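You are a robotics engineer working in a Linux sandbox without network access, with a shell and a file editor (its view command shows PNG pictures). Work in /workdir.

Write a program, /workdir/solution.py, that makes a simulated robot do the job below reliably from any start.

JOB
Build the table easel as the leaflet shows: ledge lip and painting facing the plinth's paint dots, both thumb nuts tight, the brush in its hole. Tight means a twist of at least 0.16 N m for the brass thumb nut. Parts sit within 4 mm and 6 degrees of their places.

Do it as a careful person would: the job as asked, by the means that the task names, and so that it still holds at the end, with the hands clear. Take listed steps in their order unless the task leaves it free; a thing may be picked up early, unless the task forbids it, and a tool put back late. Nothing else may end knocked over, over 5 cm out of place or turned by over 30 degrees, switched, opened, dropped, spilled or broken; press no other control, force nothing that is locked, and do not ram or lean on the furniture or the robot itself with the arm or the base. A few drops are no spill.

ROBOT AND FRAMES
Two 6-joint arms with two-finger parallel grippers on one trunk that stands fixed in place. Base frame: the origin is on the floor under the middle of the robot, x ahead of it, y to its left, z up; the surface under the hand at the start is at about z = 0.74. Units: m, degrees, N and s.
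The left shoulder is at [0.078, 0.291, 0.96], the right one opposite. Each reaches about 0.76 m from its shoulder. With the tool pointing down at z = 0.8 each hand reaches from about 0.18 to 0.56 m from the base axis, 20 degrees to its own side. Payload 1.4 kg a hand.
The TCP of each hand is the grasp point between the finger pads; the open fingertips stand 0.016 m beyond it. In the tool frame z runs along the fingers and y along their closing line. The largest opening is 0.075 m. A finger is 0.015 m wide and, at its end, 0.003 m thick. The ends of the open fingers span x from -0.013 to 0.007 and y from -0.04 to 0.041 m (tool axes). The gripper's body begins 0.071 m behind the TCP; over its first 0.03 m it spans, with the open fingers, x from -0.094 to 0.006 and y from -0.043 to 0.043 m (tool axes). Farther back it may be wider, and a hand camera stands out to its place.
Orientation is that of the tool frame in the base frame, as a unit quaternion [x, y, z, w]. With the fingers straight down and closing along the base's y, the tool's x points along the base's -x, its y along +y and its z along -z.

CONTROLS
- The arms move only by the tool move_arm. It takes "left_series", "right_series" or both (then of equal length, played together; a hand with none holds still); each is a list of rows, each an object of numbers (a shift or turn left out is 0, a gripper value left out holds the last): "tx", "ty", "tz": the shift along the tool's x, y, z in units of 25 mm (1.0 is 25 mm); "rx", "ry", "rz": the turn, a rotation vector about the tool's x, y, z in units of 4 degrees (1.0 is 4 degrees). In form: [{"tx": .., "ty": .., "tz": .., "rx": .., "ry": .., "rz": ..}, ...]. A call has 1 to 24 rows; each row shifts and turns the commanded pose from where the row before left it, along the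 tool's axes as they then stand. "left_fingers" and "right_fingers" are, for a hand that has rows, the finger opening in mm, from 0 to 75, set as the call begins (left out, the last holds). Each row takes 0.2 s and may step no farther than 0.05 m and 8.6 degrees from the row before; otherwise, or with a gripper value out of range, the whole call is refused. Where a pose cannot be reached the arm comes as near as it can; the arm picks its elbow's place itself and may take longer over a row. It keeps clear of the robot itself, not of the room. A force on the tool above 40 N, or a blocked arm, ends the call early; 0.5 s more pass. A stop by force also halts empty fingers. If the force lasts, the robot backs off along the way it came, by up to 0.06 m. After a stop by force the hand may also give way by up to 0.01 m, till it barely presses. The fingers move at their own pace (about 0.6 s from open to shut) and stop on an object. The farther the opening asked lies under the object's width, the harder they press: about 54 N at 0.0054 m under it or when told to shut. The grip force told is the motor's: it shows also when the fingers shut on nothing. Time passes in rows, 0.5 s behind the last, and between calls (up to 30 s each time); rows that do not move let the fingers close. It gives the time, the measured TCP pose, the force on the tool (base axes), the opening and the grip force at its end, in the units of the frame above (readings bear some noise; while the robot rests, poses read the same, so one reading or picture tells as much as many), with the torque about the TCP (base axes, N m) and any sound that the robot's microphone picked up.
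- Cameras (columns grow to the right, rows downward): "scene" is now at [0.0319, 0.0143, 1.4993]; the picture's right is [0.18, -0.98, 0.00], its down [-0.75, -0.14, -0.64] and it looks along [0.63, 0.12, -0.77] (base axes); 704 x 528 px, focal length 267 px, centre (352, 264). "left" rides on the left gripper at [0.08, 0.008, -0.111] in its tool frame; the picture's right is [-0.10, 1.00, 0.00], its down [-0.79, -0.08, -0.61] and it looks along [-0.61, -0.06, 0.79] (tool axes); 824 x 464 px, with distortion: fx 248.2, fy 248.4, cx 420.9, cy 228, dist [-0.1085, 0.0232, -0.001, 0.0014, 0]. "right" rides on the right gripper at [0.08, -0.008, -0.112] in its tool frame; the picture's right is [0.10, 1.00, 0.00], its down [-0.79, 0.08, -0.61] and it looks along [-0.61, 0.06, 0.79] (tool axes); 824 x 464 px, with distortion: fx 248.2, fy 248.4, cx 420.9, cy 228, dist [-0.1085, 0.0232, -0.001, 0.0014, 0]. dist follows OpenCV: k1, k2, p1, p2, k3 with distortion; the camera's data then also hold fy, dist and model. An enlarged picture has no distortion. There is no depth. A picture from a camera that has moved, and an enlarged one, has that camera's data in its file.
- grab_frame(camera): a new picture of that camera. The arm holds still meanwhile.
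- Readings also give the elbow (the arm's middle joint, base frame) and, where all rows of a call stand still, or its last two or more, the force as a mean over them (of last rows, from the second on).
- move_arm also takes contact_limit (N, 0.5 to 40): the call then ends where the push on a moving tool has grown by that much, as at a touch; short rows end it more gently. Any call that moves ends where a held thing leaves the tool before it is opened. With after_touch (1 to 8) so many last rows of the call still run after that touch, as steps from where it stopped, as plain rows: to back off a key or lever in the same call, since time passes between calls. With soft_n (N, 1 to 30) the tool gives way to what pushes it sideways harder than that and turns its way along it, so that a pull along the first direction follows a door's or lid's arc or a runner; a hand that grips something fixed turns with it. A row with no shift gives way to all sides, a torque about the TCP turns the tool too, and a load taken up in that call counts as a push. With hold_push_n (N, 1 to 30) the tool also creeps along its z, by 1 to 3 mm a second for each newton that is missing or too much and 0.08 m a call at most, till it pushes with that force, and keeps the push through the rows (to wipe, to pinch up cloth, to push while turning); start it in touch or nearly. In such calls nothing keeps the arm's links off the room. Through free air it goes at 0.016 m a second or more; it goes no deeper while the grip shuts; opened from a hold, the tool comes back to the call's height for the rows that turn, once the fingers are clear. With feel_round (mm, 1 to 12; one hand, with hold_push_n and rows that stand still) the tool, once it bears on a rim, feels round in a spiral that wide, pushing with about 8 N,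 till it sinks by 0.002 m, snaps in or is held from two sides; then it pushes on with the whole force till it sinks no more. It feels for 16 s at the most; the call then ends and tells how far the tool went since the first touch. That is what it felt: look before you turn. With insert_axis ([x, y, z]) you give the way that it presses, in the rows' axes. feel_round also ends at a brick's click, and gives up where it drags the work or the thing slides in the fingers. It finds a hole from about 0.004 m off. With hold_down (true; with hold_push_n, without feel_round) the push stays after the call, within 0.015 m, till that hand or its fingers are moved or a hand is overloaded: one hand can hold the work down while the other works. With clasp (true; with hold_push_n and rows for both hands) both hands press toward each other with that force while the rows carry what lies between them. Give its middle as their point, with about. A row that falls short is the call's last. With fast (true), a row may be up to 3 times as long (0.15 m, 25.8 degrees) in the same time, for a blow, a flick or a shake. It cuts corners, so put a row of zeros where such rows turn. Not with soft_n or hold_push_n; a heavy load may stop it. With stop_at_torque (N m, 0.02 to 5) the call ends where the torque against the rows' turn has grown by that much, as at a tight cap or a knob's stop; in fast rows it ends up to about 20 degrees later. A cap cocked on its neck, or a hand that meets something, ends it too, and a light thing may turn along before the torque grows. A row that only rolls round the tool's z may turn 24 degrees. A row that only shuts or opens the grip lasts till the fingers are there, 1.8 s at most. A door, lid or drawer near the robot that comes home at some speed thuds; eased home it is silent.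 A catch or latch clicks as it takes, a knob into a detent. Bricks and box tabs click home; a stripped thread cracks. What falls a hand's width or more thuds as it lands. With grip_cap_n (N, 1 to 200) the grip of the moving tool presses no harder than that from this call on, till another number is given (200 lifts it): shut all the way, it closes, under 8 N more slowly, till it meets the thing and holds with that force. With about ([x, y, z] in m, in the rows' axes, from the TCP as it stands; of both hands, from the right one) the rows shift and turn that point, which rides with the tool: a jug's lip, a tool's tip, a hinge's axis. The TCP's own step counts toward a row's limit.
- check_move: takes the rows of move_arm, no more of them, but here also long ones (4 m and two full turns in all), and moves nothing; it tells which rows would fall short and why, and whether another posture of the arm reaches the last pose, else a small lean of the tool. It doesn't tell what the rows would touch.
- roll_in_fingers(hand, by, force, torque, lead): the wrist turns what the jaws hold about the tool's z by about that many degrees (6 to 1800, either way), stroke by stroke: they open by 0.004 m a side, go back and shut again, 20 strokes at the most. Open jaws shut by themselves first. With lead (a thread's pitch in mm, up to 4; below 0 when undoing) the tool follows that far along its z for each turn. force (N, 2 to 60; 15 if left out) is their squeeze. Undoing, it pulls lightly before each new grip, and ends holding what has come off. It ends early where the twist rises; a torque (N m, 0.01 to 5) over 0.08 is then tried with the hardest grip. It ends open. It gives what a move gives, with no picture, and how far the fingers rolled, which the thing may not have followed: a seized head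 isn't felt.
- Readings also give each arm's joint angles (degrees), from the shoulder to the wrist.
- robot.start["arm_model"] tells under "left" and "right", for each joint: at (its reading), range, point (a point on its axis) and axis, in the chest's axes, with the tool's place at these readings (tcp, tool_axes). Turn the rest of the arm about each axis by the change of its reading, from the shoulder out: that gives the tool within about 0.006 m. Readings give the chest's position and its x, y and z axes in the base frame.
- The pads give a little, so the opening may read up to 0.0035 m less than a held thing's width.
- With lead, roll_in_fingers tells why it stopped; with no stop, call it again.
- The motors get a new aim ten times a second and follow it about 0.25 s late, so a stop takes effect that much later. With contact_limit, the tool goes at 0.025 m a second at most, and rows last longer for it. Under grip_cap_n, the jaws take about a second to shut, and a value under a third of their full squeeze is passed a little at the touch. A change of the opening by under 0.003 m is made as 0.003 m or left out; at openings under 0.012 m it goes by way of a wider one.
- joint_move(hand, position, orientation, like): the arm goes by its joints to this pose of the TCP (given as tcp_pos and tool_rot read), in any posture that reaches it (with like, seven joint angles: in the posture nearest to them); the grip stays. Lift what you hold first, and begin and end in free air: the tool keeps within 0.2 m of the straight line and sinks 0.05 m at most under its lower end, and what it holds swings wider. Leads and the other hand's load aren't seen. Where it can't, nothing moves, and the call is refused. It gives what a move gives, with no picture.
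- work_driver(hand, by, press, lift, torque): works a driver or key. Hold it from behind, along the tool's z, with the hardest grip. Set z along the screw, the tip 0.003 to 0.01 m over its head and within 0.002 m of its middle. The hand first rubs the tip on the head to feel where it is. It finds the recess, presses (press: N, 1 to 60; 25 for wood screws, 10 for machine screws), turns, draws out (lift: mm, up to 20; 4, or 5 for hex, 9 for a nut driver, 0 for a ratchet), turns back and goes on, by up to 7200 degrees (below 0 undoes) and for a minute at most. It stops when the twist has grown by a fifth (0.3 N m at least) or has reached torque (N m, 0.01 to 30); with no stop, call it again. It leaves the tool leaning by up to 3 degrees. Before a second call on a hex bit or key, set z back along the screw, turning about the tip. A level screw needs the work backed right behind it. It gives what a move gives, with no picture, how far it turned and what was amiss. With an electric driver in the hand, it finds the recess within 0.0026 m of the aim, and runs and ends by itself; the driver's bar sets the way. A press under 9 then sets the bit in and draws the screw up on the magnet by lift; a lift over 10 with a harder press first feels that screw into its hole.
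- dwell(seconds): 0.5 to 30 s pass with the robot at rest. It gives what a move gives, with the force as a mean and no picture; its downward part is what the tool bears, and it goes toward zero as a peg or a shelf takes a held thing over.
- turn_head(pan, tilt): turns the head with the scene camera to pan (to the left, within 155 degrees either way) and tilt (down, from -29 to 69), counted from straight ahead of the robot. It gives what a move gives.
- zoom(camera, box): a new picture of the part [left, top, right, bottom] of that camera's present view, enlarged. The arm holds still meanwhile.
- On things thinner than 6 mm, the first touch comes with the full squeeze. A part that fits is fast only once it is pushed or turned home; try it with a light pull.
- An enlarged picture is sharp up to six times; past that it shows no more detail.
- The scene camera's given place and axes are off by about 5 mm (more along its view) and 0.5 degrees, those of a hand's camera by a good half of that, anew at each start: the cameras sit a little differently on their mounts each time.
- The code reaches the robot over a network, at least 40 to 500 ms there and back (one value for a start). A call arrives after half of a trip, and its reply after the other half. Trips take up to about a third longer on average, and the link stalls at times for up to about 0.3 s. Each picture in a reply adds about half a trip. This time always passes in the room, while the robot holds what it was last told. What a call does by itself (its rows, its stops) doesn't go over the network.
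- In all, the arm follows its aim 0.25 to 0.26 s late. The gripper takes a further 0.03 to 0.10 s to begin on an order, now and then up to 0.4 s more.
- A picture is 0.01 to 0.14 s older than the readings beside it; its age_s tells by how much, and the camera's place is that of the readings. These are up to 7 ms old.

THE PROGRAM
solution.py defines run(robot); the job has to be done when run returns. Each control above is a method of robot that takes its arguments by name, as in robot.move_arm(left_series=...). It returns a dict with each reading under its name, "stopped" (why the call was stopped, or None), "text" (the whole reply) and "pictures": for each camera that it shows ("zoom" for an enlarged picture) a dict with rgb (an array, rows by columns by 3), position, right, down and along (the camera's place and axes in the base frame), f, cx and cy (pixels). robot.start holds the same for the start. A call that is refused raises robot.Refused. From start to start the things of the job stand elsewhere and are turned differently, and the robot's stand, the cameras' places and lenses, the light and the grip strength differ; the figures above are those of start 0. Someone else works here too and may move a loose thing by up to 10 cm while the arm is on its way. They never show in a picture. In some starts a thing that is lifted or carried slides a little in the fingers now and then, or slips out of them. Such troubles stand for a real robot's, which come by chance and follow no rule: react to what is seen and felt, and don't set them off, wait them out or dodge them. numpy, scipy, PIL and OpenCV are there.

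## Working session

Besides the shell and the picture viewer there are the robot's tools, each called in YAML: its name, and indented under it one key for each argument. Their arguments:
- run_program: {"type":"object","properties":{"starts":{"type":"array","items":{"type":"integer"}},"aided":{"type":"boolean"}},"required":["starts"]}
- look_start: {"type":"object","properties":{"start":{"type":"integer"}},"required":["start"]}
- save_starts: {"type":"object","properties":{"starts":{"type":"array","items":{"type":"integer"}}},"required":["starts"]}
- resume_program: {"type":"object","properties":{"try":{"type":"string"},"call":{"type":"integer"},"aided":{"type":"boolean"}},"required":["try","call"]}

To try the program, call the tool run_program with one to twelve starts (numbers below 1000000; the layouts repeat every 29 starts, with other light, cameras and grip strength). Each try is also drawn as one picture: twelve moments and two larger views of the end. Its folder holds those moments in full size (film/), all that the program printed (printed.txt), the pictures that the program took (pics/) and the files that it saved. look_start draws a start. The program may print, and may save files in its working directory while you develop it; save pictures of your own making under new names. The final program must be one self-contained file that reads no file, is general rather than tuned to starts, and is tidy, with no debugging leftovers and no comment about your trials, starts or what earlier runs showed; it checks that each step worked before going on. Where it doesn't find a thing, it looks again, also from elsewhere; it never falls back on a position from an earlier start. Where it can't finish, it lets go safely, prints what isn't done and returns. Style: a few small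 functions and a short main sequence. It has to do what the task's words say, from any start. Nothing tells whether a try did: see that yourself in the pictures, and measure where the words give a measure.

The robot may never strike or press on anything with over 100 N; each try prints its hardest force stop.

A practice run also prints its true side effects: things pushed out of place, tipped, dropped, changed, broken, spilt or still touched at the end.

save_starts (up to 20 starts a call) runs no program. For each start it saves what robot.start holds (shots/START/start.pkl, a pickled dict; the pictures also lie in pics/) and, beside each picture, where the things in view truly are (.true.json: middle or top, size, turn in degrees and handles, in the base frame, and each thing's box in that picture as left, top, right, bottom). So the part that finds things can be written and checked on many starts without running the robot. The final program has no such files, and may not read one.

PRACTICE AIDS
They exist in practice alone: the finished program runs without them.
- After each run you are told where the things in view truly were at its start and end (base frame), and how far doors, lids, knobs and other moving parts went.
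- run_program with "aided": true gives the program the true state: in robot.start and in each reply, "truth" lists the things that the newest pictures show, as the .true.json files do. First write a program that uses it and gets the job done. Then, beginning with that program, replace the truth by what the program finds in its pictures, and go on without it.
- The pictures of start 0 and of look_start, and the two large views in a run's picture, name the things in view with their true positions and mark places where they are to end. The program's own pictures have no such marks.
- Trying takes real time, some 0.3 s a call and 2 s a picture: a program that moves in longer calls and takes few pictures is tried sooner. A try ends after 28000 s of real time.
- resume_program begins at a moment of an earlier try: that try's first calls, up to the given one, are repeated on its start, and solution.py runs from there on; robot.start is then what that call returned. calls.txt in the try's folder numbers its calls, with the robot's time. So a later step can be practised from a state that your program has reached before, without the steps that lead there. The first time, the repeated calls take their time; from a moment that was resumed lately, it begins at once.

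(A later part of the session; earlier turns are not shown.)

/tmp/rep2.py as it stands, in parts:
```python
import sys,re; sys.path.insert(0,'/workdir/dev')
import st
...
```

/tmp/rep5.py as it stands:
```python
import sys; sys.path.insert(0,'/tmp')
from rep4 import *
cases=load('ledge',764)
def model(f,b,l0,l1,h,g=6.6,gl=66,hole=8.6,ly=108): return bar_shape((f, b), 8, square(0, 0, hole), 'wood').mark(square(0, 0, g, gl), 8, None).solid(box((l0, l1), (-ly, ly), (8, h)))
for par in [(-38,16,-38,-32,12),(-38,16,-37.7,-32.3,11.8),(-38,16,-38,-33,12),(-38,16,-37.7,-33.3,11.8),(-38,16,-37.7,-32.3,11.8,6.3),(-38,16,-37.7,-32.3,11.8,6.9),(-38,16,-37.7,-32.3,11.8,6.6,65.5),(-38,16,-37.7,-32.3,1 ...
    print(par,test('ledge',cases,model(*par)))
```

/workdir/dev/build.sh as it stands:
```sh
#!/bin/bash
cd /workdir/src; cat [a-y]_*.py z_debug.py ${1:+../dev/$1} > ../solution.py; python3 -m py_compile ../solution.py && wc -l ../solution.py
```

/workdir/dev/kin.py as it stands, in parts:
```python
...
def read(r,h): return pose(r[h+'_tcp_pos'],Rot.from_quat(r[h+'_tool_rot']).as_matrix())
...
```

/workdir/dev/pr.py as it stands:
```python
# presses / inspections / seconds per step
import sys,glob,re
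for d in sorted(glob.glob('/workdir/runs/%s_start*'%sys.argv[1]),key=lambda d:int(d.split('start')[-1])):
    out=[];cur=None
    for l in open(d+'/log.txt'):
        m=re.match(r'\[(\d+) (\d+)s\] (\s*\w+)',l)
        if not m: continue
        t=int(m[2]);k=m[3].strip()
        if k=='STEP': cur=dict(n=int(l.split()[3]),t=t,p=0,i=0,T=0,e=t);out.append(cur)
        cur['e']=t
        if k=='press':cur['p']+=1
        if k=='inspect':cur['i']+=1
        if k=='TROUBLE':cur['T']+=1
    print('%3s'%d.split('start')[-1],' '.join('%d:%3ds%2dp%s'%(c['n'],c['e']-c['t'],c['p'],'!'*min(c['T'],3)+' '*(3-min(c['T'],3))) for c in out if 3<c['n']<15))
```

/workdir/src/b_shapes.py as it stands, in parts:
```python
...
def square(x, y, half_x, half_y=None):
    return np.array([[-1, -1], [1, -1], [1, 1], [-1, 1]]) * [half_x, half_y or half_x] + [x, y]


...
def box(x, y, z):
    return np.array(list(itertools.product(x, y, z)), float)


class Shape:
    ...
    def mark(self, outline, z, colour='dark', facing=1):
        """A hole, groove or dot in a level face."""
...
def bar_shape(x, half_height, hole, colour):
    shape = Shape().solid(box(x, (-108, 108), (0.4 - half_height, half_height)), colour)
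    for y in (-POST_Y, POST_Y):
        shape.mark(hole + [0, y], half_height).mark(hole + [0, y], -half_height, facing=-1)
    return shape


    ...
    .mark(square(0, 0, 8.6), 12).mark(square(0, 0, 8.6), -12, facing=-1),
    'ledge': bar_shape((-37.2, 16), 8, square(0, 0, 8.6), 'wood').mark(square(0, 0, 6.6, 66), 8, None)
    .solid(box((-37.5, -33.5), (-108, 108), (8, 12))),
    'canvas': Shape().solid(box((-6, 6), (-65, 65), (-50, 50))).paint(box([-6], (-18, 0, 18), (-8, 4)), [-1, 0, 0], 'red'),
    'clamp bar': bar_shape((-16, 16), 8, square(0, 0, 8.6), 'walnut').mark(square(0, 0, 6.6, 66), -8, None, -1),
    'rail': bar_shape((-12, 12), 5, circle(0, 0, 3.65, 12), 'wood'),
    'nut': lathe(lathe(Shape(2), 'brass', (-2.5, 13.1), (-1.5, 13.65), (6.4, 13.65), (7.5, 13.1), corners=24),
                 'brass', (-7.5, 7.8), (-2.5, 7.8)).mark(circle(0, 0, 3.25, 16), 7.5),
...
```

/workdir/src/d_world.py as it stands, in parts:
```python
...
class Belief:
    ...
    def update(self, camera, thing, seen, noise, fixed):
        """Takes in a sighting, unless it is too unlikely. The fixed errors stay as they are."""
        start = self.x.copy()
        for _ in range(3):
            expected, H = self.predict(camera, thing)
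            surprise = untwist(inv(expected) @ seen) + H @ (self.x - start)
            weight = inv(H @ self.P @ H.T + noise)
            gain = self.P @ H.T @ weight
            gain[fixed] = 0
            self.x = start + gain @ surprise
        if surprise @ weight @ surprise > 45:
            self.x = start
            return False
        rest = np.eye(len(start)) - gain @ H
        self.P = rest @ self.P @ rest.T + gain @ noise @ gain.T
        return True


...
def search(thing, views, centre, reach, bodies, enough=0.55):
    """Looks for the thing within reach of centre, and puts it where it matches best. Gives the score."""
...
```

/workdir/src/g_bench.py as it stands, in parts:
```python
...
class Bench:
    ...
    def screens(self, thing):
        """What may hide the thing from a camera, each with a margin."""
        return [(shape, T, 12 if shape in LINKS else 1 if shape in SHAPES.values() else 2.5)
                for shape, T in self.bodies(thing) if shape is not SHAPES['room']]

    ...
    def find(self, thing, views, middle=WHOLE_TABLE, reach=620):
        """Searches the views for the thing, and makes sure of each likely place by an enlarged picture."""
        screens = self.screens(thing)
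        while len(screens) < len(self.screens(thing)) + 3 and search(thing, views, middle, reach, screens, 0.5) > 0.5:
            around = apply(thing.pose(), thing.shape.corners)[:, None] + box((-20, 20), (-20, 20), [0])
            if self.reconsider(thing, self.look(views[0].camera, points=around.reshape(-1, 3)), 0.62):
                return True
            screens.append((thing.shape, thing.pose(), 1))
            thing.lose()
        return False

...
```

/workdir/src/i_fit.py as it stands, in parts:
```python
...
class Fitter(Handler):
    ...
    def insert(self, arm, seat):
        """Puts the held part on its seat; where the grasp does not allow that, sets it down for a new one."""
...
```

```bash
cd /workdir; export OMP_NUM_THREADS=1 OPENBLAS_NUM_THREADS=1; sed -i 's/^for par in .*/for par in [(-37.7,16,-37.4,-32.5,12,6.75),(-37.5,16,-37.4,-32.5,12,6.75),(-37.5,16,-37.4,-32.5,12,6.75,65.7),(-37.5,16,-37.4,-32.5,12,6.75,65.7,8.75),(-37.6,16,-37.4,-32.5,12,6.75,65.7,8.7,107.5),(-37.6,16,-37.6,-32.7,11.8,6.75,65.7,8.7,107.5),(-37.6,16,-37.4,-32.9,12,6.75,65.7,8.7,107.5)]:/' /tmp/rep5.py; python /tmp/rep5.py
```

```text
(-37.7, 16, -37.4, -32.5, 12, 6.75) n12 score 0.835 dz -6.7 (2.3) tiltx 0.5 (1.3) tilty 0.6 (0.3)
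(-37.5, 16, -37.4, -32.5, 12, 6.75) n12 score 0.831 dz -4.5 (1.6) tiltx 0.2 (1.2) tilty 0.3 (0.2)
(-37.5, 16, -37.4, -32.5, 12, 6.75, 65.7) n12 score 0.820 dz -4.5 (1.6) tiltx 0.2 (1.2) tilty 0.3 (0.2)
(-37.5, 16, -37.4, -32.5, 12, 6.75, 65.7, 8.75) n12 score 0.819 dz -4.6 (1.7) tiltx 0.2 (1.2) tilty 0.3 (0.2)
(-37.6, 16, -37.4, -32.5, 12, 6.75, 65.7, 8.7, 107.5) n12 score 0.823 dz -5.4 (2.1) tiltx 0.4 (1.2) tilty 0.4 (0.3)
(-37.6, 16, -37.6, -32.7, 11.8, 6.75, 65.7, 8.7, 107.5) n12 score 0.818 dz -5.7 (1.3) tiltx -0.2 (1.0) tilty 0.5 (0.3)
(-37.6, 16, -37.4, -32.9, 12, 6.75, 65.7, 8.7, 107.5) n12 score 0.817 dz -4.6 (2.8) tiltx 0.4 (1.2) tilty 0.4 (0.2)
```

```bash
cd /workdir; export OMP_NUM_THREADS=1 OPENBLAS_NUM_THREADS=1; python - <<'E'
import sys; sys.path.insert(0,'/workdir/dev'); from ed import *
sub('b_shapes.py',"bar_shape((-37.2, 16), 8, square(0, 0, 8.6), 'wood').mark(square(0, 0, 6.6, 66), 8, None)","bar_shape((-37.4, 16), 8, square(0, 0, 8.6), 'wood').mark(square(0, 0, 6.75, 66), 8, None)")
sub('b_shapes.py',"box((-37.5, -33.5), (-108, 108), (8, 12))","box((-37.4, -32.6), (-108, 108), (8, 12))")
sub('b_shapes.py',"mark(square(0, 0, 6.6, 66), -8, None, -1)","mark(square(0, 0, 6.75, 66), -8, None, -1)")
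sub('b_shapes.py',"(-2.5, 13.1), (-1.5, 13.65), (6.4, 13.65), (7.5, 13.1)","(-2.5, 13.2), (-1.5, 13.8), (6.4, 13.8), (7.5, 13.2)")
sub('g_bench.py',"""        while len(screens) < len(self.screens(thing)) + 3 and search(thing, views, middle, reach, screens, 0.5) > 0.5:
""","""        for _ in range(3):
            score = search(thing, views, middle, reach, screens, 0.5)
            if score <= 0.5:
                break
""")
sub('g_bench.py',"points=around.reshape(-1, 3)), 0.62):","points=around.reshape(-1, 3)), 0.62) or score > 0.78:")
E
python /tmp/rep2.py upright,ledge,nut; grep -l "left the tool\|slipped\|leaves" runs/0[23]*/log.txt; grep -h "REPLY" runs/0[23]*/log.txt | grep -v "torque grew" | cut -c1-150 | sed 's/^\[[^]]*\]//' | cut -c1-90 | sort | uniq -c | sort -rn | head -20
```

```text
1 le 61: 86 86 86 | le 61: 86 87 86 | le 47: 47 48 48 | up 83: 86- 89- 89- | up 85: 88- 88- 91- | nu 95: 93 92 92 | nu 81: 82 84 84 |
2 le 65: 83 83 83 | up 79: 84- 84- 84- | up 89: 83- 83- 83- | nu 77: 81 81 69 | nu 85: 82 84 82 |
7 le 85: 84 84 84 | up 79: 81- 90- 90- | up 77: 84- 84- 85- | nu 86: 82 84 85 | nu 43: 40 30 42 |
8 le 85: 86 86 86 | up 87: 89- 91- 89- | up 83: 89- 89- 89- | nu 87: 87 88 88 | nu 85: 86 85 86 |
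9 le 73: 86 86 86 | up 82: 89- 83- 89- | up 56: 55+ 54- 55+ | up 61: 55+ 55+ 55+ | up 71: 83- 84- 84- | nu 86: 86 88 86 | nu 85: 85 84 83 |
10 le 70: 71 71 71 | up 84: 91- 91- 93- | up 82: 90- 90- 90- | nu 88: 90 94 91 | nu 82: 84 84 84 |
12 le 67: 84 84 84 | up 89: 93- 93- 90- | up 75: 90- 90- 90- | nu 80: 81 82 81 | nu 85: 90 89 89 |
13 le 83: 80 80 80 | up 92: 93- 93- 93- | up 45: 51+ 52+ 42+ | up 81: 95- 95- 95- | nu 67: 76 78 81 | nu 81: 85 88 88 |
17 le 75: 74 74 74 | up 80: 79- 86- 79- | up 80: 79- 79- 79- | nu 80: 79 80 82 | nu 82: 86 85 85 |
18 le 72: 73 73 75 | up 89: 90- 90- 90- | up 88: 87- 88- 87- | nu 76: 84 81 81 | nu 76: 71 69 74 |
19 le 73: 84 85 84 | up 78: 88- 88- 91- | up 78: 82- 82- 82- | nu 84: 88 87 86 | nu 50: 44 47 47 |
35 le 73: 86 86 86 | up 90: 88- 92- 88- | up 93: 89- 89- 89- | nu 88: 92 91 91 | nu 66: 45 46 44 |
runs/029_start1/log.txt
runs/029_start3/log.txt
runs/029_start5/log.txt
runs/029_start6/log.txt
runs/029_start9/log.txt
runs/033_start30/log.txt
     23     REPLY move_arm None {'the right forearm leant on something, up to 9 N': ''}
     10     REPLY move_arm None {'the right forearm leant on something, up to 6 N': ''}
     10     REPLY move_arm None {'stops so far': 1}
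      7     REPLY move_arm None {'right hand out of reach, approached as far as the arm can': "row
      4     REPLY move_arm None {'left hand out of reach, approached as far as the arm can': 'row 
      3     REPLY move_arm None {'the right forearm leant on something, up to 5 N': ''}
      2     REPLY roll_in_fingers the arm has no room for the strokes {}
      2     REPLY move_arm stopped in row 7 (left hand): the held thing left the tool; the command
      2     REPLY move_arm None {'the right forearm leant on something, up to 8 N': ''}
      2     REPLY move_arm None {'heard': 'thud'}
      1     REPLY move_arm stopped in row 9 (left hand): the arm was blocked; the commanded pose i
      1     REPLY move_arm stopped in row 8 (left hand): the held thing left the tool; the command
      1     REPLY move_arm stopped in row 7 (right hand): the held thing left the tool; the comman
      1     REPLY move_arm stopped in row 14 (left hand): the held thing left the tool; the comman
      1     REPLY move_arm stopped in row 10 (left hand): the held thing left the tool; the comman
      1     REPLY move_arm None {'the right forearm leant on something, up to 7 N': ''}
      1     REPLY move_arm None {'the right forearm leant on something, up to 15 N': ''} [('right'
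      1     REPLY move_arm None {'the right forearm leant on something, up to 11 N': ''} [('right'
      1     REPLY move_arm None {'the left forearm leant on something, up to 5 N': ''}
      1     REPLY move_arm None {'left hand out of reach, approached as far as the arm can': "row 
```

```bash
cd /workdir; for r in 029_start1 029_start3 029_start5 029_start6 029_start9 033_start30; do echo == $r; grep -B7 -m1 "left the tool\|slipped" runs/$r/log.txt | grep -v "obs.* OK" | cut -c1-220; done; grep -h "forearm leant" runs/033*/log.txt | head -3 | cut -c1-200; grep -l "forearm leant" runs/0[23]*/log.txt
```

```text
== 029_start1
[346 599s]   choose canvas [577.0 297.8 798.0] 0.0 3.7 left tilt 40 skew 16
[357 621s]   settle 4 [2.6 -0.0 0.7] [-0.6 -0.3 0.4] droop [-0.5 0.3 -0.8 0.8 0.7 -0.5]
[361 627s] PICKED canvas left w 11.0 [-0.1 -16.8 39.2]
[365 639s]    REPLY move_arm stopped in row 10 (left hand): the held thing left the tool; the commanded pose is now the measured one {'heard': 'thud', 'stopped in row 10 (left hand)': 'the held thing left the tool; the c
== 029_start3
[378 569s]   inspect ledge 2 [-0.6 -0.2 -1.5] [-0.2 0.7 -0.1]
[378 569s] SEATED ledge [24.4 -0.1 30.5] [-0.6 -0.1 -1.5 -0.2 0.7 -0.2]
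[378 569s] STEP 9 fit ['canvas'] cpu 40
[378 569s]   choose canvas [588.6 291.3 798.0] 0.0 3.1 left tilt 40 skew 16
[389 590s]   settle 4 [0.4 -0.2 3.2] [-0.4 -0.1 0.4] droop [-0.2 0.7 -0.8 0.4 -0.1 -0.1]
[391 594s]    REPLY move_arm stopped in row 7 (left hand): the held thing left the tool; the commanded pose is now the measured one {'stopped in row 7 (left hand)': 'the held thing left the tool; the commanded pose is no
== 029_start5
[308 546s]   inspect ledge 2 [0.3 0.0 -0.9] [-0.1 0.9 0.2]
[308 546s] SEATED ledge [24.9 0.1 31.1] [-0.1 0.1 -0.9 -0.1 0.9 -0.1]
[308 546s] STEP 9 fit ['canvas'] cpu 39
[308 546s]   choose canvas [577.6 295.3 798.0] 0.0 3.7 left tilt 40 skew 16
[319 569s]   settle 4 [1.0 0.3 1.6] [-0.2 -0.1 0.1] droop [0.1 -0.5 0.6 -0.2 -0.0 0.1]
[321 573s]    REPLY move_arm stopped in row 7 (left hand): the held thing left the tool; the commanded pose is now the measured one {'stopped in row 7 (left hand)': 'the held thing left the tool; the commanded pose is no
== 029_start6
[282 554s] TROUBLE the ledge binds ['run', 'attempt', 'fit', 'insert', 'lower']
[292 585s] SETDOWN ledge [370.1 634.4 747.6 -0.0 -0.0 -133.2]
[292 585s]   choose ledge [370.1 634.4 747.6] 0.0 2.6 left tilt 5 skew 0
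[301 600s]   settle 3 [0.6 0.3 0.8] [0.5 0.1 -0.0] droop [-0.0 0.5 -0.8 0.7 -0.2 -0.2]
[303 604s]    REPLY move_arm stopped in row 8 (left hand): the held thing left the tool; the commanded pose is now the measured one {'stopped in row 8 (left hand)': 'the held thing left the tool; the commanded pose is no
== 029_start9
[279 504s]   choose canvas [474.6 443.1 798.0] 0.0 0.1 left tilt 10 skew 0
[286 521s]   settle 0 [0.2 1.1 1.0] [-0.1 -0.1 -0.1] droop [0.3 0.1 -0.8 0.6 0.1 0.4]
[289 524s] PICKED canvas left w 11.0 [-0.3 4.2 37.3]
[292 536s]    REPLY move_arm stopped in row 14 (left hand): the held thing left the tool; the commanded pose is now the measured one {'heard': 'thud', 'stopped in row 14 (left hand)': 'the held thing left the tool; the c
== 033_start30
[741 1240s]   choose nut [660.9 -327.7 750.2] 85.0 0.4 right tilt 35 skew 0
[750 1254s]   settle 3 [0.3 -0.2 1.0] [-0.2 -0.2 -0.1] droop [-2.0 -2.4 -1.6 0.1 0.1 -0.4]
[753 1257s] PICKED nut right w 26.9 [-4.7 0.9 11.7]
[755 1262s]    REPLY move_arm stopped in row 7 (right hand): the held thing left the tool; the commanded pose is now the {} [('right', [13.3, 57.4, 0.0, 47.8, 38.8, 112.3, 19.9], [0.5, 1.1, 0.1])]
runs/029_start0/log.txt
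runs/029_start1/log.txt
runs/032_start4/log.txt
```

```bash
cd /workdir; dev/build.sh e4.py; tail -3 solution.py; python -c "import ast;ast.parse(open('solution.py').read())"
```

```text
1925 ../solution.py
    b.room = next(t for t in b.things if t.kind == 'room'); belief.table_front = b.room.pose()[0, 3] - 235; b.fast = [b.things[i] for i in S['fast']]
    return b
def run(robot): main(robot)
```

run_program:
  starts: [58,59,60,61,62,63,64,65,66,67,68,71]

```text
start 58: the program ran to its end; ended at 1666 s after 874 calls; force stops 0; side effects: none; picture: runs/038_start58/film.png
truly, at the start (base frame, m): easel upright middle [0.368, -0.175, 0.764], turned -134.0 degrees; square spacer middle [0.298, 0.166, 0.752], turned 79.0 degrees; easel upright middle [0.428, -0.177, 0.764], turned -134.0 degrees; square spacer middle [0.48, -0.169, 0.76], turned -75.0 degrees; easel ledge middle [0.351, 0.435, 0.766], turned -90.0 degrees; painted canvas middle [0.578, 0.436, 0.798], turned -90.0 degrees; grooved clamp bar middle [0.432, 0.435, 0.764], turned -90.0 degrees; top rail middle [0.502, 0.435, 0.761], turned -90.0 degrees; chubby brush middle [0.566, -0.239, 0.815], turned -92.0 degrees; brass thumb nut middle [0.337, 0.046, 0.747], turned -134.0 degrees; brass thumb nut middle [0.602, -0.174, 0.755], turned -7.0 degrees; easel plinth middle [0.475, 0.145, 0.753], turned -90.0 degrees; upright board middle [0.448, -0.175, 0.755], turned -92.0 degrees; ledge board middle [0.447, 0.435, 0.751], turned -90.0 degrees
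truly, at the end (base frame, m): easel upright middle [0.39, 0.062, 0.849], turned -2.0 degrees; square spacer middle [0.39, 0.232, 0.778], turned -90.0 degrees; easel upright middle [0.39, 0.232, 0.849], turned -1.0 degrees; square spacer middle [0.39, 0.062, 0.778], turned 0.0 degrees; easel ledge middle [0.379, 0.147, 0.8], turned -90.0 degrees; painted canvas middle [0.39, 0.146, 0.848], turned -90.0 degrees; grooved clamp bar middle [0.39, 0.147, 0.901], turned 90.0 degrees; top rail middle [0.39, 0.146, 0.931], turned -90.0 degrees; chubby brush middle [0.32, 0.062, 0.813], turned 6.0 degrees; brass thumb nut middle [0.39, 0.232, 0.943], turned 64.0 degrees; brass thumb nut middle [0.39, 0.062, 0.943], turned -127.0 degrees; ledge board middle [0.447, 0.437, 0.751], turned -91.0 degrees; upright board middle [0.449, -0.174, 0.755], turned -92.0 degrees
The easel is built.
0 troubles

start 59: the program ran to its end; ended at 1737 s after 764 calls; force stops 0; side effects: none; picture: runs/038_start59/film.png
truly, at the start (base frame, m): easel upright middle [0.375, -0.308, 0.764], turned -89.0 degrees; square spacer middle [0.353, -0.036, 0.752], turned 79.0 degrees; easel upright middle [0.435, -0.308, 0.764], turned -89.0 degrees; square spacer middle [0.505, -0.325, 0.76], turned -90.0 degrees; easel ledge middle [0.349, 0.312, 0.766], turned -93.0 degrees; painted canvas middle [0.575, 0.3, 0.798], turned -93.0 degrees; grooved clamp bar middle [0.43, 0.308, 0.764], turned -93.0 degrees; top rail middle [0.499, 0.304, 0.761], turned -93.0 degrees; chubby brush middle [0.575, -0.365, 0.815], turned -90.0 degrees; brass thumb nut middle [0.455, -0.151, 0.747], turned 18.0 degrees; brass thumb nut middle [0.662, -0.326, 0.747], turned 98.0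 degrees; easel plinth middle [0.475, -0.005, 0.753], turned -90.0 degrees; ledge board middle [0.445, 0.307, 0.751], turned -93.0 degrees; upright board middle [0.455, -0.305, 0.755], turned -90.0 degrees
truly, at the end (base frame, m): easel upright middle [0.381, 0.081, 0.849], turned -1.0 degrees; square spacer middle [0.381, 0.081, 0.778], turned -180.0 degrees; easel upright middle [0.381, -0.089, 0.849], turned -1.0 degrees; easel ledge middle [0.37, -0.004, 0.8], turned -90.0 degrees; painted canvas middle [0.381, -0.004, 0.848], turned -90.0 degrees; grooved clamp bar middle [0.381, -0.004, 0.901], turned -90.0 degrees; top rail middle [0.381, -0.005, 0.931], turned -90.0 degrees; chubby brush middle [0.312, -0.089, 0.813], turned 62.0 degrees; brass thumb nut middle [0.381, -0.089, 0.943], turned 94.0 degrees; brass thumb nut middle [0.381, 0.08, 0.943], turned -8.0 degrees; upright board middle [0.456, -0.304, 0.755], turned -90.0 degrees
The easel is built.
0 troubles

start 60: the program ran to its end; ended at 1789 s after 922 calls; force stops 0; side effects: none; picture: runs/038_start60/film.png
truly, at the start (base frame, m): easel upright middle [0.332, -0.239, 0.764], turned -111.0 degrees; square spacer middle [0.256, -0.261, 0.76], turned 0.0 degrees; easel upright middle [0.392, -0.234, 0.764], turned -111.0 degrees; square spacer middle [0.435, -0.259, 0.76], turned -177.0 degrees; easel ledge middle [0.306, 0.421, 0.766], turned -93.0 degrees; painted canvas middle [0.533, 0.41, 0.798], turned -93.0 degrees; grooved clamp bar middle [0.387, 0.417, 0.764], turned -93.0 degrees; top rail middle [0.457, 0.414, 0.761], turned -93.0 degrees; chubby brush middle [0.537, -0.278, 0.815], turned -85.0 degrees; brass thumb nut middle [0.764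, -0.216, 0.747], turned -43.0 degrees; brass thumb nut middle [0.529, -0.198, 0.755], turned -85.0 degrees; easel plinth middle [0.425, 0.095, 0.753], turned -90.0 degrees; upright board middle [0.412, -0.229, 0.755], turned -85.0 degrees; ledge board middle [0.402, 0.417, 0.751], turned -93.0 degrees
truly, at the end (base frame, m): easel upright middle [0.379, 0.011, 0.849], turned -1.0 degrees; easel upright middle [0.378, 0.181, 0.849], turned 0.0 degrees; square spacer middle [0.379, 0.011, 0.778], turned -90.0 degrees; easel ledge middle [0.368, 0.096, 0.8], turned -90.0 degrees; painted canvas middle [0.379, 0.096, 0.848], turned -89.0 degrees; grooved clamp bar middle [0.379, 0.095, 0.901], turned 90.0 degrees; top rail middle [0.379, 0.097, 0.931], turned 90.0 degrees; chubby brush middle [0.309, 0.01, 0.813], turned 79.0 degrees; brass thumb nut middle [0.379, 0.011, 0.943], turned 163.0 degrees; brass thumb nut middle [0.378, 0.181, 0.943], turned 85.0 degrees; ledge board middle [0.402, 0.417, 0.751], turned -93.0 degrees; upright board middle [0.413, -0.228, 0.755], turned -85.0 degrees
The easel is built.
2 troubles

start 61: the program ran to its end; ended at 1566 s after 874 calls; force stops 0; side effects: none; picture: runs/038_start61/film.png
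truly, at the start (base frame, m): easel upright middle [0.375, -0.308, 0.764], turned -87.0 degrees; square spacer middle [0.305, -0.085, 0.752], turned -16.0 degrees; easel upright middle [0.435, -0.308, 0.764], turned -87.0 degrees; square spacer middle [0.482, -0.297, 0.76], turned 50.0 degrees; easel ledge middle [0.345, 0.368, 0.765], turned -73.0 degrees; painted canvas middle [0.586, 0.295, 0.798], turned -90.0 degrees; grooved clamp bar middle [0.44, 0.295, 0.764], turned -90.0 degrees; top rail middle [0.51, 0.295, 0.761], turned -90.0 degrees; chubby brush middle [0.575, -0.365, 0.815], turned -90.0 degrees; brass thumb nut middle [0.589, -0.118, 0.747], turned -147.0 degrees; brass thumb nut middle [0.666, -0.351, 0.747], turned -42.0 degrees; ledge board middle [0.455, 0.295, 0.751], turned -90.0 degrees; upright board middle [0.455, -0.305, 0.755], turned -90.0 degrees
truly, at the end (base frame, m): easel upright middle [0.375, 0.081, 0.849], turned -2.0 degrees; easel upright middle [0.375, -0.089, 0.849], turned -1.0 degrees; easel ledge middle [0.364, -0.004, 0.8], turned -90.0 degrees; painted canvas middle [0.375, -0.005, 0.848], turned -90.0 degrees; grooved clamp bar middle [0.375, -0.004, 0.901], turned -90.0 degrees; top rail middle [0.374, -0.004, 0.931], turned -90.0 degrees; chubby brush middle [0.305, -0.089, 0.813], turned 50.0 degrees; brass thumb nut middle [0.375, -0.089, 0.943], turned -157.0 degrees; brass thumb nut middle [0.375, 0.081, 0.943], turned -138.0 degrees; upright board middle [0.455, -0.305, 0.755], turned -90.0 degrees
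The easel is built.
1 troubles

start 62: the program ran to its end; ended at 1529 s after 835 calls; force stops 0; side effects: none; picture: runs/038_start62/film.png
truly, at the start (base frame, m): easel upright middle [0.325, -0.158, 0.764], turned -44.0 degrees; square spacer middle [0.231, 0.125, 0.752], turned 46.0 degrees; easel upright middle [0.385, -0.158, 0.764], turned -44.0 degrees; square spacer middle [0.455, -0.175, 0.76], turned -90.0 degrees; easel ledge middle [0.302, 0.449, 0.766], turned -95.0 degrees; painted canvas middle [0.528, 0.431, 0.798], turned -95.0 degrees; grooved clamp bar middle [0.383, 0.443, 0.764], turned -95.0 degrees; top rail middle [0.453, 0.437, 0.761], turned -95.0 degrees; chubby brush middle [0.525, -0.215, 0.815], turned -90.0 degrees; brass thumb nut middle [0.267, -0.161, 0.755], turned -115.0 degrees; brass thumb nut middle [0.623, -0.21, 0.747], turned 130.0 degrees; easel plinth middle [0.425, 0.145, 0.753], turned -90.0 degrees; upright board middle [0.405, -0.155, 0.755], turned -90.0 degrees; ledge board middle [0.398, 0.441, 0.751], turned -95.0 degrees
truly, at the end (base frame, m): easel upright middle [0.396, 0.229, 0.849], turned -1.0 degrees; square spacer middle [0.396, 0.229, 0.778], turned 180.0 degrees; easel upright middle [0.396, 0.059, 0.849], turned -2.0 degrees; easel ledge middle [0.385, 0.144, 0.8], turned -90.0 degrees; painted canvas middle [0.396, 0.144, 0.848], turned -90.0 degrees; grooved clamp bar middle [0.396, 0.144, 0.901], turned 90.0 degrees; top rail middle [0.397, 0.144, 0.931], turned 90.0 degrees; chubby brush middle [0.326, 0.059, 0.813], turned -26.0 degrees; brass thumb nut middle [0.396, 0.23, 0.943], turned 155.0 degrees; brass thumb nut middle [0.396, 0.059, 0.943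], turned 13.0 degrees; ledge board middle [0.398, 0.441, 0.751], turned -95.0 degrees; upright board middle [0.405, -0.155, 0.755], turned -90.0 degrees
The easel is built.
0 troubles

start 63: the program ran to its end; ended at 1409 s after 799 calls; force stops 0; side effects: none; picture: runs/038_start63/film.png
truly, at the start (base frame, m): easel upright middle [0.375, -0.308, 0.764], turned -87.0 degrees; square spacer middle [0.642, -0.445, 0.752], turned 92.0 degrees; easel upright middle [0.435, -0.308, 0.764], turned -87.0 degrees; square spacer middle [0.482, -0.314, 0.76], turned 15.0 degrees; easel ledge middle [0.35, 0.313, 0.766], turned -95.0 degrees; painted canvas middle [0.576, 0.295, 0.798], turned -95.0 degrees; grooved clamp bar middle [0.431, 0.306, 0.764], turned -95.0 degrees; top rail middle [0.501, 0.301, 0.761], turned -95.0 degrees; chubby brush middle [0.575, -0.365, 0.815], turned -90.0 degrees; brass thumb nut middle [0.623, 0.13, 0.747], turned -95.0 degrees; brass thumb nut middle [0.674, -0.279, 0.747], turned 156.0 degrees; easel plinth middle [0.475, -0.005, 0.753], turned -90.0 degrees; ledge board middle [0.446, 0.305, 0.751], turned -95.0 degrees; upright board middle [0.455, -0.305, 0.755], turned -90.0 degrees
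truly, at the end (base frame, m): easel upright middle [0.384, -0.088, 0.849], turned -1.0 degrees; square spacer middle [0.383, 0.081, 0.778], turned 91.0 degrees; easel upright middle [0.383, 0.081, 0.849], turned 0.0 degrees; square spacer middle [0.384, -0.089, 0.778], turned -179.0 degrees; easel ledge middle [0.373, -0.004, 0.8], turned -89.0 degrees; painted canvas middle [0.384, -0.004, 0.848], turned -89.0 degrees; grooved clamp bar middle [0.384, -0.004, 0.901], turned 90.0 degrees; top rail middle [0.384, -0.003, 0.931], turned 91.0 degrees; chubby brush middle [0.314, -0.089, 0.813], turned 50.0 degrees; brass thumb nut middle [0.383, 0.081, 0.943], turned 69.0 degrees; brass thumb nut middle [0.384, -0.088, 0.943], turned -33.0 degrees; upright board middle [0.455, -0.305, 0.755], turned -90.0 degrees
The easel is built.
0 troubles

start 64: the program ran to its end; ended at 1539 s after 827 calls; force stops 0; side effects: none; picture: runs/038_start64/film.png
truly, at the start (base frame, m): easel upright middle [0.325, -0.208, 0.764], turned -101.0 degrees; square spacer middle [0.623, -0.35, 0.752], turned 97.0 degrees; easel upright middle [0.385, -0.208, 0.764], turned -101.0 degrees; square spacer middle [0.429, -0.21, 0.76], turned 51.0 degrees; easel ledge middle [0.3, 0.382, 0.766], turned -94.0 degrees; painted canvas middle [0.526, 0.366, 0.798], turned -94.0 degrees; grooved clamp bar middle [0.367, 0.389, 0.764], turned 85.0 degrees; top rail middle [0.45, 0.371, 0.761], turned -94.0 degrees; chubby brush middle [0.525, -0.265, 0.815], turned -90.0 degrees; brass thumb nut middle [0.554, -0.032, 0.747], turned 63.0 degrees; brass thumb nut middle [0.572, -0.283, 0.752], turned -97.0 degrees; easel plinth middle [0.425, 0.095, 0.753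], turned -90.0 degrees; ledge board middle [0.395, 0.375, 0.751], turned -94.0 degrees; upright board middle [0.405, -0.205, 0.755], turned -90.0 degrees
truly, at the end (base frame, m): easel upright middle [0.374, 0.18, 0.849], turned -1.0 degrees; square spacer middle [0.375, 0.01, 0.778], turned -179.0 degrees; easel upright middle [0.375, 0.01, 0.849], turned -1.0 degrees; square spacer middle [0.374, 0.18, 0.778], turned 1.0 degrees; easel ledge middle [0.364, 0.095, 0.8], turned -90.0 degrees; painted canvas middle [0.375, 0.094, 0.848], turned -90.0 degrees; grooved clamp bar middle [0.374, 0.095, 0.901], turned -90.0 degrees; top rail middle [0.374, 0.095, 0.931], turned 91.0 degrees; chubby brush middle [0.305, 0.009, 0.813], turned 77.0 degrees; brass thumb nut middle [0.375, 0.01, 0.943], turned -115.0 degrees; brass thumb nut middle [0.374, 0.18, 0.943], turned 134.0 degrees; ledge board middle [0.395, 0.375, 0.751], turned -94.0 degrees; upright board middle [0.405, -0.205, 0.755], turned -90.0 degrees
The easel is built.
2 troubles

start 65: the program ran to its end; ended at 1652 s after 905 calls; force stops 0; side effects: none; picture: runs/038_start65/film.png
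truly, at the start (base frame, m): easel upright middle [0.425, -0.208, 0.764], turned -105.0 degrees; square spacer middle [0.339, -0.014, 0.752], turned 54.0 degrees; easel upright middle [0.485, -0.208, 0.764], turned -105.0 degrees; square spacer middle [0.55, -0.19, 0.76], turned 132.0 degrees; easel ledge middle [0.4, 0.444, 0.766], turned -102.0 degrees; painted canvas middle [0.634, 0.378, 0.798], turned -92.0 degrees; grooved clamp bar middle [0.488, 0.383, 0.764], turned -92.0 degrees; top rail middle [0.558, 0.381, 0.761], turned -92.0 degrees; chubby brush middle [0.625, -0.265, 0.815], turned -90.0 degrees; brass thumb nut middle [0.506, -0.066, 0.749], turned 67.0 degrees; brass thumb nut middle [0.674, -0.282, 0.749], turned -78.0 degrees; easel plinth middle [0.525, 0.095, 0.753], turned -90.0 degrees; ledge board middle [0.503, 0.382, 0.751], turned -92.0 degrees; upright board middle [0.505, -0.205, 0.755], turned -90.0 degrees
truly, at the end (base frame, m): easel upright middle [0.373, 0.01, 0.849], turned -2.0 degrees; easel upright middle [0.377, 0.18, 0.849], turned -3.0 degrees; easel ledge middle [0.364, 0.095, 0.8], turned -91.0 degrees; painted canvas middle [0.375, 0.094, 0.848], turned -91.0 degrees; grooved clamp bar middle [0.375, 0.095, 0.901], turned 89.0 degrees; top rail middle [0.374, 0.094, 0.931], turned 89.0 degrees; chubby brush middle [0.515, -0.449, 0.746], turned -132.0 degrees; brass thumb nut middle [0.373, 0.01, 0.943], turned -145.0 degrees; brass thumb nut middle [0.377, 0.18, 0.943], turned -162.0 degrees
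Stopped: the brush was out of reach. Not done: brush, moving the hands away
12 troubles

start 66: the program ran to its end; ended at 1488 s after 825 calls; force stops 0; side effects: none; picture: runs/038_start66/film.png
truly, at the start (base frame, m): easel upright middle [0.375, -0.308, 0.764], turned -95.0 degrees; square spacer middle [0.747, -0.324, 0.752], turned 150.0 degrees; easel upright middle [0.435, -0.308, 0.764], turned -95.0 degrees; square spacer middle [0.505, -0.325, 0.76], turned -90.0 degrees; easel ledge middle [0.355, 0.312, 0.766], turned -102.0 degrees; painted canvas middle [0.577, 0.264, 0.798], turned -102.0 degrees; grooved clamp bar middle [0.446, 0.322, 0.764], turned 70.0 degrees; top rail middle [0.503, 0.28, 0.761], turned -102.0 degrees; chubby brush middle [0.575, -0.365, 0.815], turned -90.0 degrees; brass thumb nut middle [0.547, -0.169, 0.752], turned 171.0 degrees; brass thumb nut middle [0.667, -0.345, 0.747], turned 128.0 degrees; easel plinth middle [0.475, -0.005, 0.753], turned -90.0 degrees; ledge board middle [0.449, 0.292, 0.751], turned -102.0 degrees; upright board middle [0.455, -0.305, 0.755], turned -90.0 degrees
truly, at the end (base frame, m): easel upright middle [0.373, -0.089, 0.849], turned -2.0 degrees; easel upright middle [0.373, 0.08, 0.849], turned -1.0 degrees; easel ledge middle [0.362, -0.005, 0.8], turned -90.0 degrees; painted canvas middle [0.373, -0.005, 0.848], turned -90.0 degrees; grooved clamp bar middle [0.373, -0.004, 0.901], turned -90.0 degrees; top rail middle [0.373, -0.004, 0.931], turned -89.0 degrees; chubby brush middle [0.304, -0.09, 0.813], turned -49.0 degrees; brass thumb nut middle [0.373, 0.08, 0.943], turned -93.0 degrees; brass thumb nut middle [0.373, -0.089, 0.943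], turned 96.0 degrees; upright board middle [0.455, -0.305, 0.755], turned -90.0 degrees
The easel is built.
1 troubles

start 67: the program ran to its end; ended at 1365 s after 767 calls; force stops 0; side effects: none; picture: runs/038_start67/film.png
truly, at the start (base frame, m): easel upright middle [0.275, -0.158, 0.764], turned -87.0 degrees; square spacer middle [0.409, 0.001, 0.752], turned -2.0 degrees; easel upright middle [0.335, -0.158, 0.764], turned -87.0 degrees; square spacer middle [0.381, -0.183, 0.76], turned -169.0 degrees; easel ledge middle [0.254, 0.429, 0.766], turned -88.0 degrees; painted canvas middle [0.481, 0.437, 0.798], turned -88.0 degrees; grooved clamp bar middle [0.335, 0.431, 0.764], turned -88.0 degrees; top rail middle [0.405, 0.434, 0.761], turned -88.0 degrees; chubby brush middle [0.475, -0.215, 0.815], turned -90.0 degrees; brass thumb nut middle [0.644, -0.085, 0.747], turned -77.0 degrees; brass thumb nut middle [0.551, -0.198, 0.747], turned -165.0 degrees; easel plinth middle [0.375, 0.145, 0.753], turned -90.0 degrees; upright board middle [0.355, -0.155, 0.755], turned -90.0 degrees; ledge board middle [0.35, 0.432, 0.751], turned -88.0 degrees; easel leaflet middle [0.688, 0.195, 0.873], turned -91.0 degrees
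truly, at the end (base frame, m): easel upright middle [0.4, 0.23, 0.849], turned -2.0 degrees; square spacer middle [0.4, 0.23, 0.778], turned -90.0 degrees; easel upright middle [0.4, 0.06, 0.849], turned -1.0 degrees; easel ledge middle [0.389, 0.145, 0.8], turned -90.0 degrees; painted canvas middle [0.4, 0.144, 0.848], turned -90.0 degrees; grooved clamp bar middle [0.4, 0.145, 0.901], turned 90.0 degrees; top rail middle [0.4, 0.145, 0.931], turned 91.0 degrees; chubby brush middle [0.329, 0.059, 0.813], turned 84.0 degrees; brass thumb nut middle [0.4, 0.23, 0.943], turned 124.0 degrees; brass thumb nut middle [0.4, 0.06, 0.943], turned 97.0 degrees; ledge board middle [0.35, 0.432, 0.751], turned -88.0 degrees; upright board middle [0.355, -0.155, 0.755], turned -90.0 degrees
The easel is built.
0 troubles

start 68: the program ran to its end; ended at 928 s after 538 calls; force stops 0; side effects: none; picture: runs/038_start68/film.png
truly, at the start (base frame, m): easel upright middle [0.316, -0.267, 0.764], turned -86.0 degrees; square spacer middle [0.248, -0.007, 0.752], turned -177.0 degrees; easel upright middle [0.376, -0.266, 0.764], turned -86.0 degrees; square spacer middle [0.419, -0.231, 0.76], turned 112.0 degrees; easel ledge middle [0.312, 0.367, 0.766], turned 95.0 degrees; painted canvas middle [0.525, 0.348, 0.798], turned -87.0 degrees; grooved clamp bar middle [0.379, 0.341, 0.764], turned -87.0 degrees; top rail middle [0.449, 0.344, 0.761], turned -87.0 degrees; chubby brush middle [0.516, -0.321, 0.815], turned -89.0 degrees; brass thumb nut middle [0.541, -0.085, 0.747], turned 38.0 degrees; brass thumb nut middle [0.598, -0.272, 0.747], turned 132.0 degrees; easel plinth middle [0.425, 0.045, 0.753], turned -90.0 degrees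; ledge board middle [0.394, 0.342, 0.751], turned -87.0 degrees; upright board middle [0.395, -0.263, 0.755], turned -89.0 degrees; easel leaflet middle [0.727, 0.076, 0.873], turned -89.0 degrees
truly, at the end (base frame, m): easel upright middle [0.385, 0.124, 0.849], turned -2.0 degrees; easel upright middle [0.38, -0.046, 0.849], turned -2.0 degrees; easel ledge middle [0.371, 0.04, 0.8], turned -92.0 degrees; painted canvas middle [0.383, 0.039, 0.848], turned -92.0 degrees; grooved clamp bar middle [0.382, 0.037, 0.901], turned 89.0 degrees; top rail middle [0.383, 0.036, 0.931], turned -92.0 degrees; chubby brush middle [0.517, -0.32, 0.815], turned -89.0 degrees; brass thumb nut middle [0.541, -0.085, 0.747], turned 38.0 degrees; brass thumb nut middle [0.444, -0.017, 0.747], turned -142.0 degrees; upright board middle [0.396, -0.262, 0.755], turned -89.0 degrees; ledge board middle [0.394, 0.342, 0.751], turned -87.0 degrees
Stopped: the nut was not gripped. Not done: first nut, second nut, brush, moving the hands away
9 troubles

start 71: the program ran to its end; ended at 1523 s after 790 calls; force stops 0; side effects: none; picture: runs/038_start71/film.png
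truly, at the start (base frame, m): easel upright middle [0.425, -0.258, 0.764], turned -128.0 degrees; square spacer middle [0.547, -0.116, 0.758], turned -101.0 degrees; easel upright middle [0.485, -0.258, 0.764], turned -128.0 degrees; square spacer middle [0.537, -0.292, 0.76], turned -161.0 degrees; easel ledge middle [0.399, 0.353, 0.766], turned -95.0 degrees; painted canvas middle [0.625, 0.335, 0.798], turned -95.0 degrees; grooved clamp bar middle [0.482, 0.331, 0.764], turned 76.0 degrees; top rail middle [0.549, 0.341, 0.761], turned -95.0 degrees; chubby brush middle [0.625, -0.315, 0.815], turned -90.0 degrees; brass thumb nut middle [0.662, -0.144, 0.755], turned -52.0 degrees; brass thumb nut middle [0.642, -0.225, 0.755], turned 158.0 degrees; ledge board middle [0.494, 0.346, 0.751], turned -95.0 degrees; upright board middle [0.505, -0.255, 0.755], turned -90.0 degrees
truly, at the end (base frame, m): easel upright middle [0.381, -0.041, 0.849], turned -2.0 degrees; square spacer middle [0.382, 0.129, 0.778], turned -180.0 degrees; easel upright middle [0.382, 0.129, 0.849], turned -1.0 degrees; square spacer middle [0.381, -0.041, 0.778], turned 179.0 degrees; easel ledge middle [0.37, 0.044, 0.8], turned -90.0 degrees; painted canvas middle [0.381, 0.045, 0.848], turned -91.0 degrees; grooved clamp bar middle [0.382, 0.044, 0.901], turned -90.0 degrees; top rail middle [0.382, 0.045, 0.931], turned 89.0 degrees; chubby brush middle [0.311, -0.04, 0.813], turned 33.0 degrees; brass thumb nut middle [0.382, 0.129, 0.943], turned 137.0 degrees; brass thumb nut middle [0.381, -0.041, 0.943], turned 34.0 degrees; upright board middle [0.505, -0.255, 0.755], turned -90.0 degrees; ledge board middle [0.501, 0.375, 0.751], turned -107.0 degrees
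The easel is built.
0 troubles
```

```bash
cd /workdir; python dev/pr.py 038; grep -H "TROUBLE\|REPLY" runs/038_*/log.txt | grep -v "torque grew" | cut -c10-210
```

```text
 58 4: 54s 2p    5: 87s 4p    6: 93s 8p    7: 72s 6p    8: 79s10p    9: 62s 2p    10: 80s 3p    11: 59s 2p    12:359s 3p    13:403s 5p    14: 65s 2p   
 59 4: 53s 2p    5: 80s 4p    6: 97s 9p    7: 91s 9p    8: 96s10p    9: 73s 1p    10: 83s 3p    11: 66s 2p    12:361s 2p    13:356s 1p    14:127s 8p   
 60 4: 62s 2p    5: 66s 2p    6:101s 7p    7: 76s 7p    8: 82s13p    9: 61s 1p    10: 60s 3p    11: 63s 2p    12:589s17p!   13:376s 2p!   14: 68s 4p   
 61 4: 54s 3p    5: 67s 2p    6: 93s 9p!   7: 83s 7p    8: 80s 6p    9: 71s 1p    10: 63s 3p    11: 65s 2p    12:371s 4p    13:329s 1p    14: 64s 2p   
 62 4: 52s 2p    5: 76s 4p    6: 81s10p    7: 74s 7p    8: 76s 5p    9: 84s 1p    10: 68s 3p    11: 53s 3p    12:317s 1p    13:394s 1p    14: 67s 3p   
 63 4: 54s 2p    5: 67s 2p    6: 84s 9p    7: 80s 8p    8: 70s 8p    9: 61s 2p    10: 73s 4p    11: 66s 2p    12:323s 2p    13:304s 1p    14: 60s 2p   
 64 4: 49s 2p    5: 70s 2p    6: 88s 8p    7: 79s 6p    8: 78s 8p    9: 56s 2p    10: 63s 3p    11: 65s 2p    12:423s 1p!!  13:329s 2p    14: 66s 3p   
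 65 4: 57s 3p    5: 80s 4p    6: 80s10p    7: 65s 6p    8: 61s 4p    9:106s 1p    10: 64s 3p    11: 88s 4p    12:372s 1p    13:335s 1p!!! 14:140s 0p!!!
 66 4: 47s 2p    5: 62s 2p    6: 83s11p    7: 71s 6p    8: 76s 9p    9: 74s 4p    10: 75s 3p!   11: 54s 2p    12:391s 5p    13:320s 1p    14: 59s 2p   
 67 4: 52s 2p    5: 59s 3p    6: 72s 7p    7: 90s 9p    8: 69s 9p    9: 65s 1p    10: 62s 3p    11: 59s 3p    12:306s 1p    13:324s 1p    14: 60s 2p   
 68 4: 60s 2p    5: 64s 2p    6: 85s 9p    7: 72s 7p    8: 75s 8p    9: 76s 1p    10: 65s 4p    11: 48s 2p    12:207s 4p!!! 13:  0s 0p    14:  5s 0p   
 71 4: 50s 2p    5: 61s 2p    6: 85s11p    7: 66s 6p    8: 73s 8p    9:115s 1p    10: 78s 3p    11: 71s 2p    12:342s 1p    13:323s 1p    14: 75s 3p   
start60/log.txt:[534 911s] TROUBLE the nut does not go in ['attempt', 'fasten', 'fit', 'insert', 'enter']
start60/log.txt:[737 1365s] TROUBLE the nut was out of reach ['fasten', 'fit', 'pick', 'make_room', 'fetch']
start61/log.txt:[193 350s]    REPLY move_arm None {'right hand out of reach, approached as far as the arm can': "row 20 (row 20: the arm would meet the robot's body; short by 0.011 m and 1.0 degrees)"}
start61/log.txt:[193 350s] TROUBLE the right arm is out of reach, approached as far as the arm can ['travel', 'follow', '_t', 'trace', 'send', 'call']
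start64/log.txt:[489 794s] TROUBLE the nut was not found ['attempt', 'fasten', 'fit', 'next_part', 'locate']
start64/log.txt:[501 815s] TROUBLE out of reach of the right arm ['fasten', 'fit', 'pick', 'line', 'joints']
start65/log.txt:[318 539s]    REPLY move_arm None {'heard': 'thud'} [('left', [23.3, 13.0, 0.0, 106.8, 57.7, 88.2, 113.1], [0.7, -0.2, -1.6])]
start65/log.txt:[686 1192s] TROUBLE there is no room to set the brush down ['fit', 'pick', 'make_room', 'set_down']
start65/log.txt:[686 1192s] TROUBLE there is no room to set the brush down ['run', 'attempt', 'recover', 'set_down']
start65/log.txt:[686 1192s] TROUBLE there is no room to set the brush down ['run', 'attempt', 'recover', 'set_down']
start65/log.txt:[692 1205s] TROUBLE the nut was out of reach ['fasten', 'fit', 'pick', 'make_room', 'fetch']
start65/log.txt:[835 1517s] TROUBLE out of reach of the right arm ['attempt', 'fit', 'pick', 'line', 'joints']
start65/log.txt:[845 1540s] TROUBLE the brush was out of reach ['attempt', 'fit', 'pick', 'make_room', 'fetch']
start65/log.txt:[855 1561s] TROUBLE the brush was out of reach ['attempt', 'fit', 'pick', 'make_room', 'fetch']
start65/log.txt:[866 1583s] TROUBLE the brush was out of reach ['attempt', 'fit', 'pick', 'make_room', 'fetch']
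start65/log.txt:[881 1608s] TROUBLE the brush was out of reach ['attempt', 'fit', 'pick', 'make_room', 'fetch']
start65/log.txt:[889 1621s] TROUBLE the brush was out of reach ['attempt', 'fit', 'pick', 'make_room', 'fetch']
start65/log.txt:[904 1647s] TROUBLE the brush was out of reach ['attempt', 'fit', 'pick', 'make_room', 'fetch']
start65/log.txt:[904 1647s] TROUBLE the brush was out of reach ['<module>', 'run', 'main', 'run', 'attempt']
start66/log.txt:[370 622s]    REPLY move_arm None {'right hand out of reach, approached as far as the arm can': "row 11 (row 11: the arm would meet the robot's body; short by 0.013 m and 4.0 degrees)"}
start66/log.txt:[370 622s] TROUBLE the right arm is out of reach, approached as far as the arm can ['travel', 'follow', '_t', 'trace', 'send', 'call']
start68/log.txt:[479 838s]    REPLY move_arm None {'heard': 'thud'} [('right', [38.1, 35.1, 0.0, 61.6, 81.1, 106.5, 68.1], [-0.1, 0.7, -0.2])]
start68/log.txt:[483 848s] TROUBLE the nut was not gripped ['main', 'run', 'attempt', 'fasten', 'tighten']
start68/log.txt:[484 850s]    REPLY move_arm None {'right hand out of reach, approached as far as the arm can': 'row 4 (row 4: joint 4 at its end (1 is at the shoulder); short by 0.005 m and 0.0 degree
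start68/log.txt:[493 862s] TROUBLE the nut was not gripped ['main', 'run', 'attempt', 'fasten', 'tighten']
start68/log.txt:[494 864s]    REPLY move_arm None {'right hand out of reach, approached as far as the arm can': 'row 5 (row 5: joint 4 at its end (1 is at the shoulder); short by 0.007 m and 0.0 degree
start68/log.txt:[494 864s] TROUBLE the right arm is out of reach, approached as far as the arm can ['withdraw', 'follow', '_t', 'trace', 'send', 'call']
start68/log.txt:[503 877s] TROUBLE the nut was not gripped ['main', 'run', 'attempt', 'fasten', 'tighten']
start68/log.txt:[504 878s]    REPLY move_arm None {'right hand out of reach, approached as far as the arm can': 'row 5 (row 5: joint 4 at its end (1 is at the shoulder); short by 0.006 m and 0.0 degree
start68/log.txt:[512 889s] TROUBLE the nut was not gripped ['main', 'run', 'attempt', 'fasten', 'tighten']
start68/log.txt:[520 899s] TROUBLE the nut was not gripped ['main', 'run', 'attempt', 'fasten', 'tighten']
start68/log.txt:[528 910s] TROUBLE the nut was not gripped ['main', 'run', 'attempt', 'fasten', 'tighten']
start68/log.txt:[536 921s] TROUBLE the nut was not gripped ['main', 'run', 'attempt', 'fasten', 'tighten']
start68/log.txt:[536 921s] TROUBLE the nut was not gripped ['<module>', 'run', 'main', 'run', 'attempt']
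```

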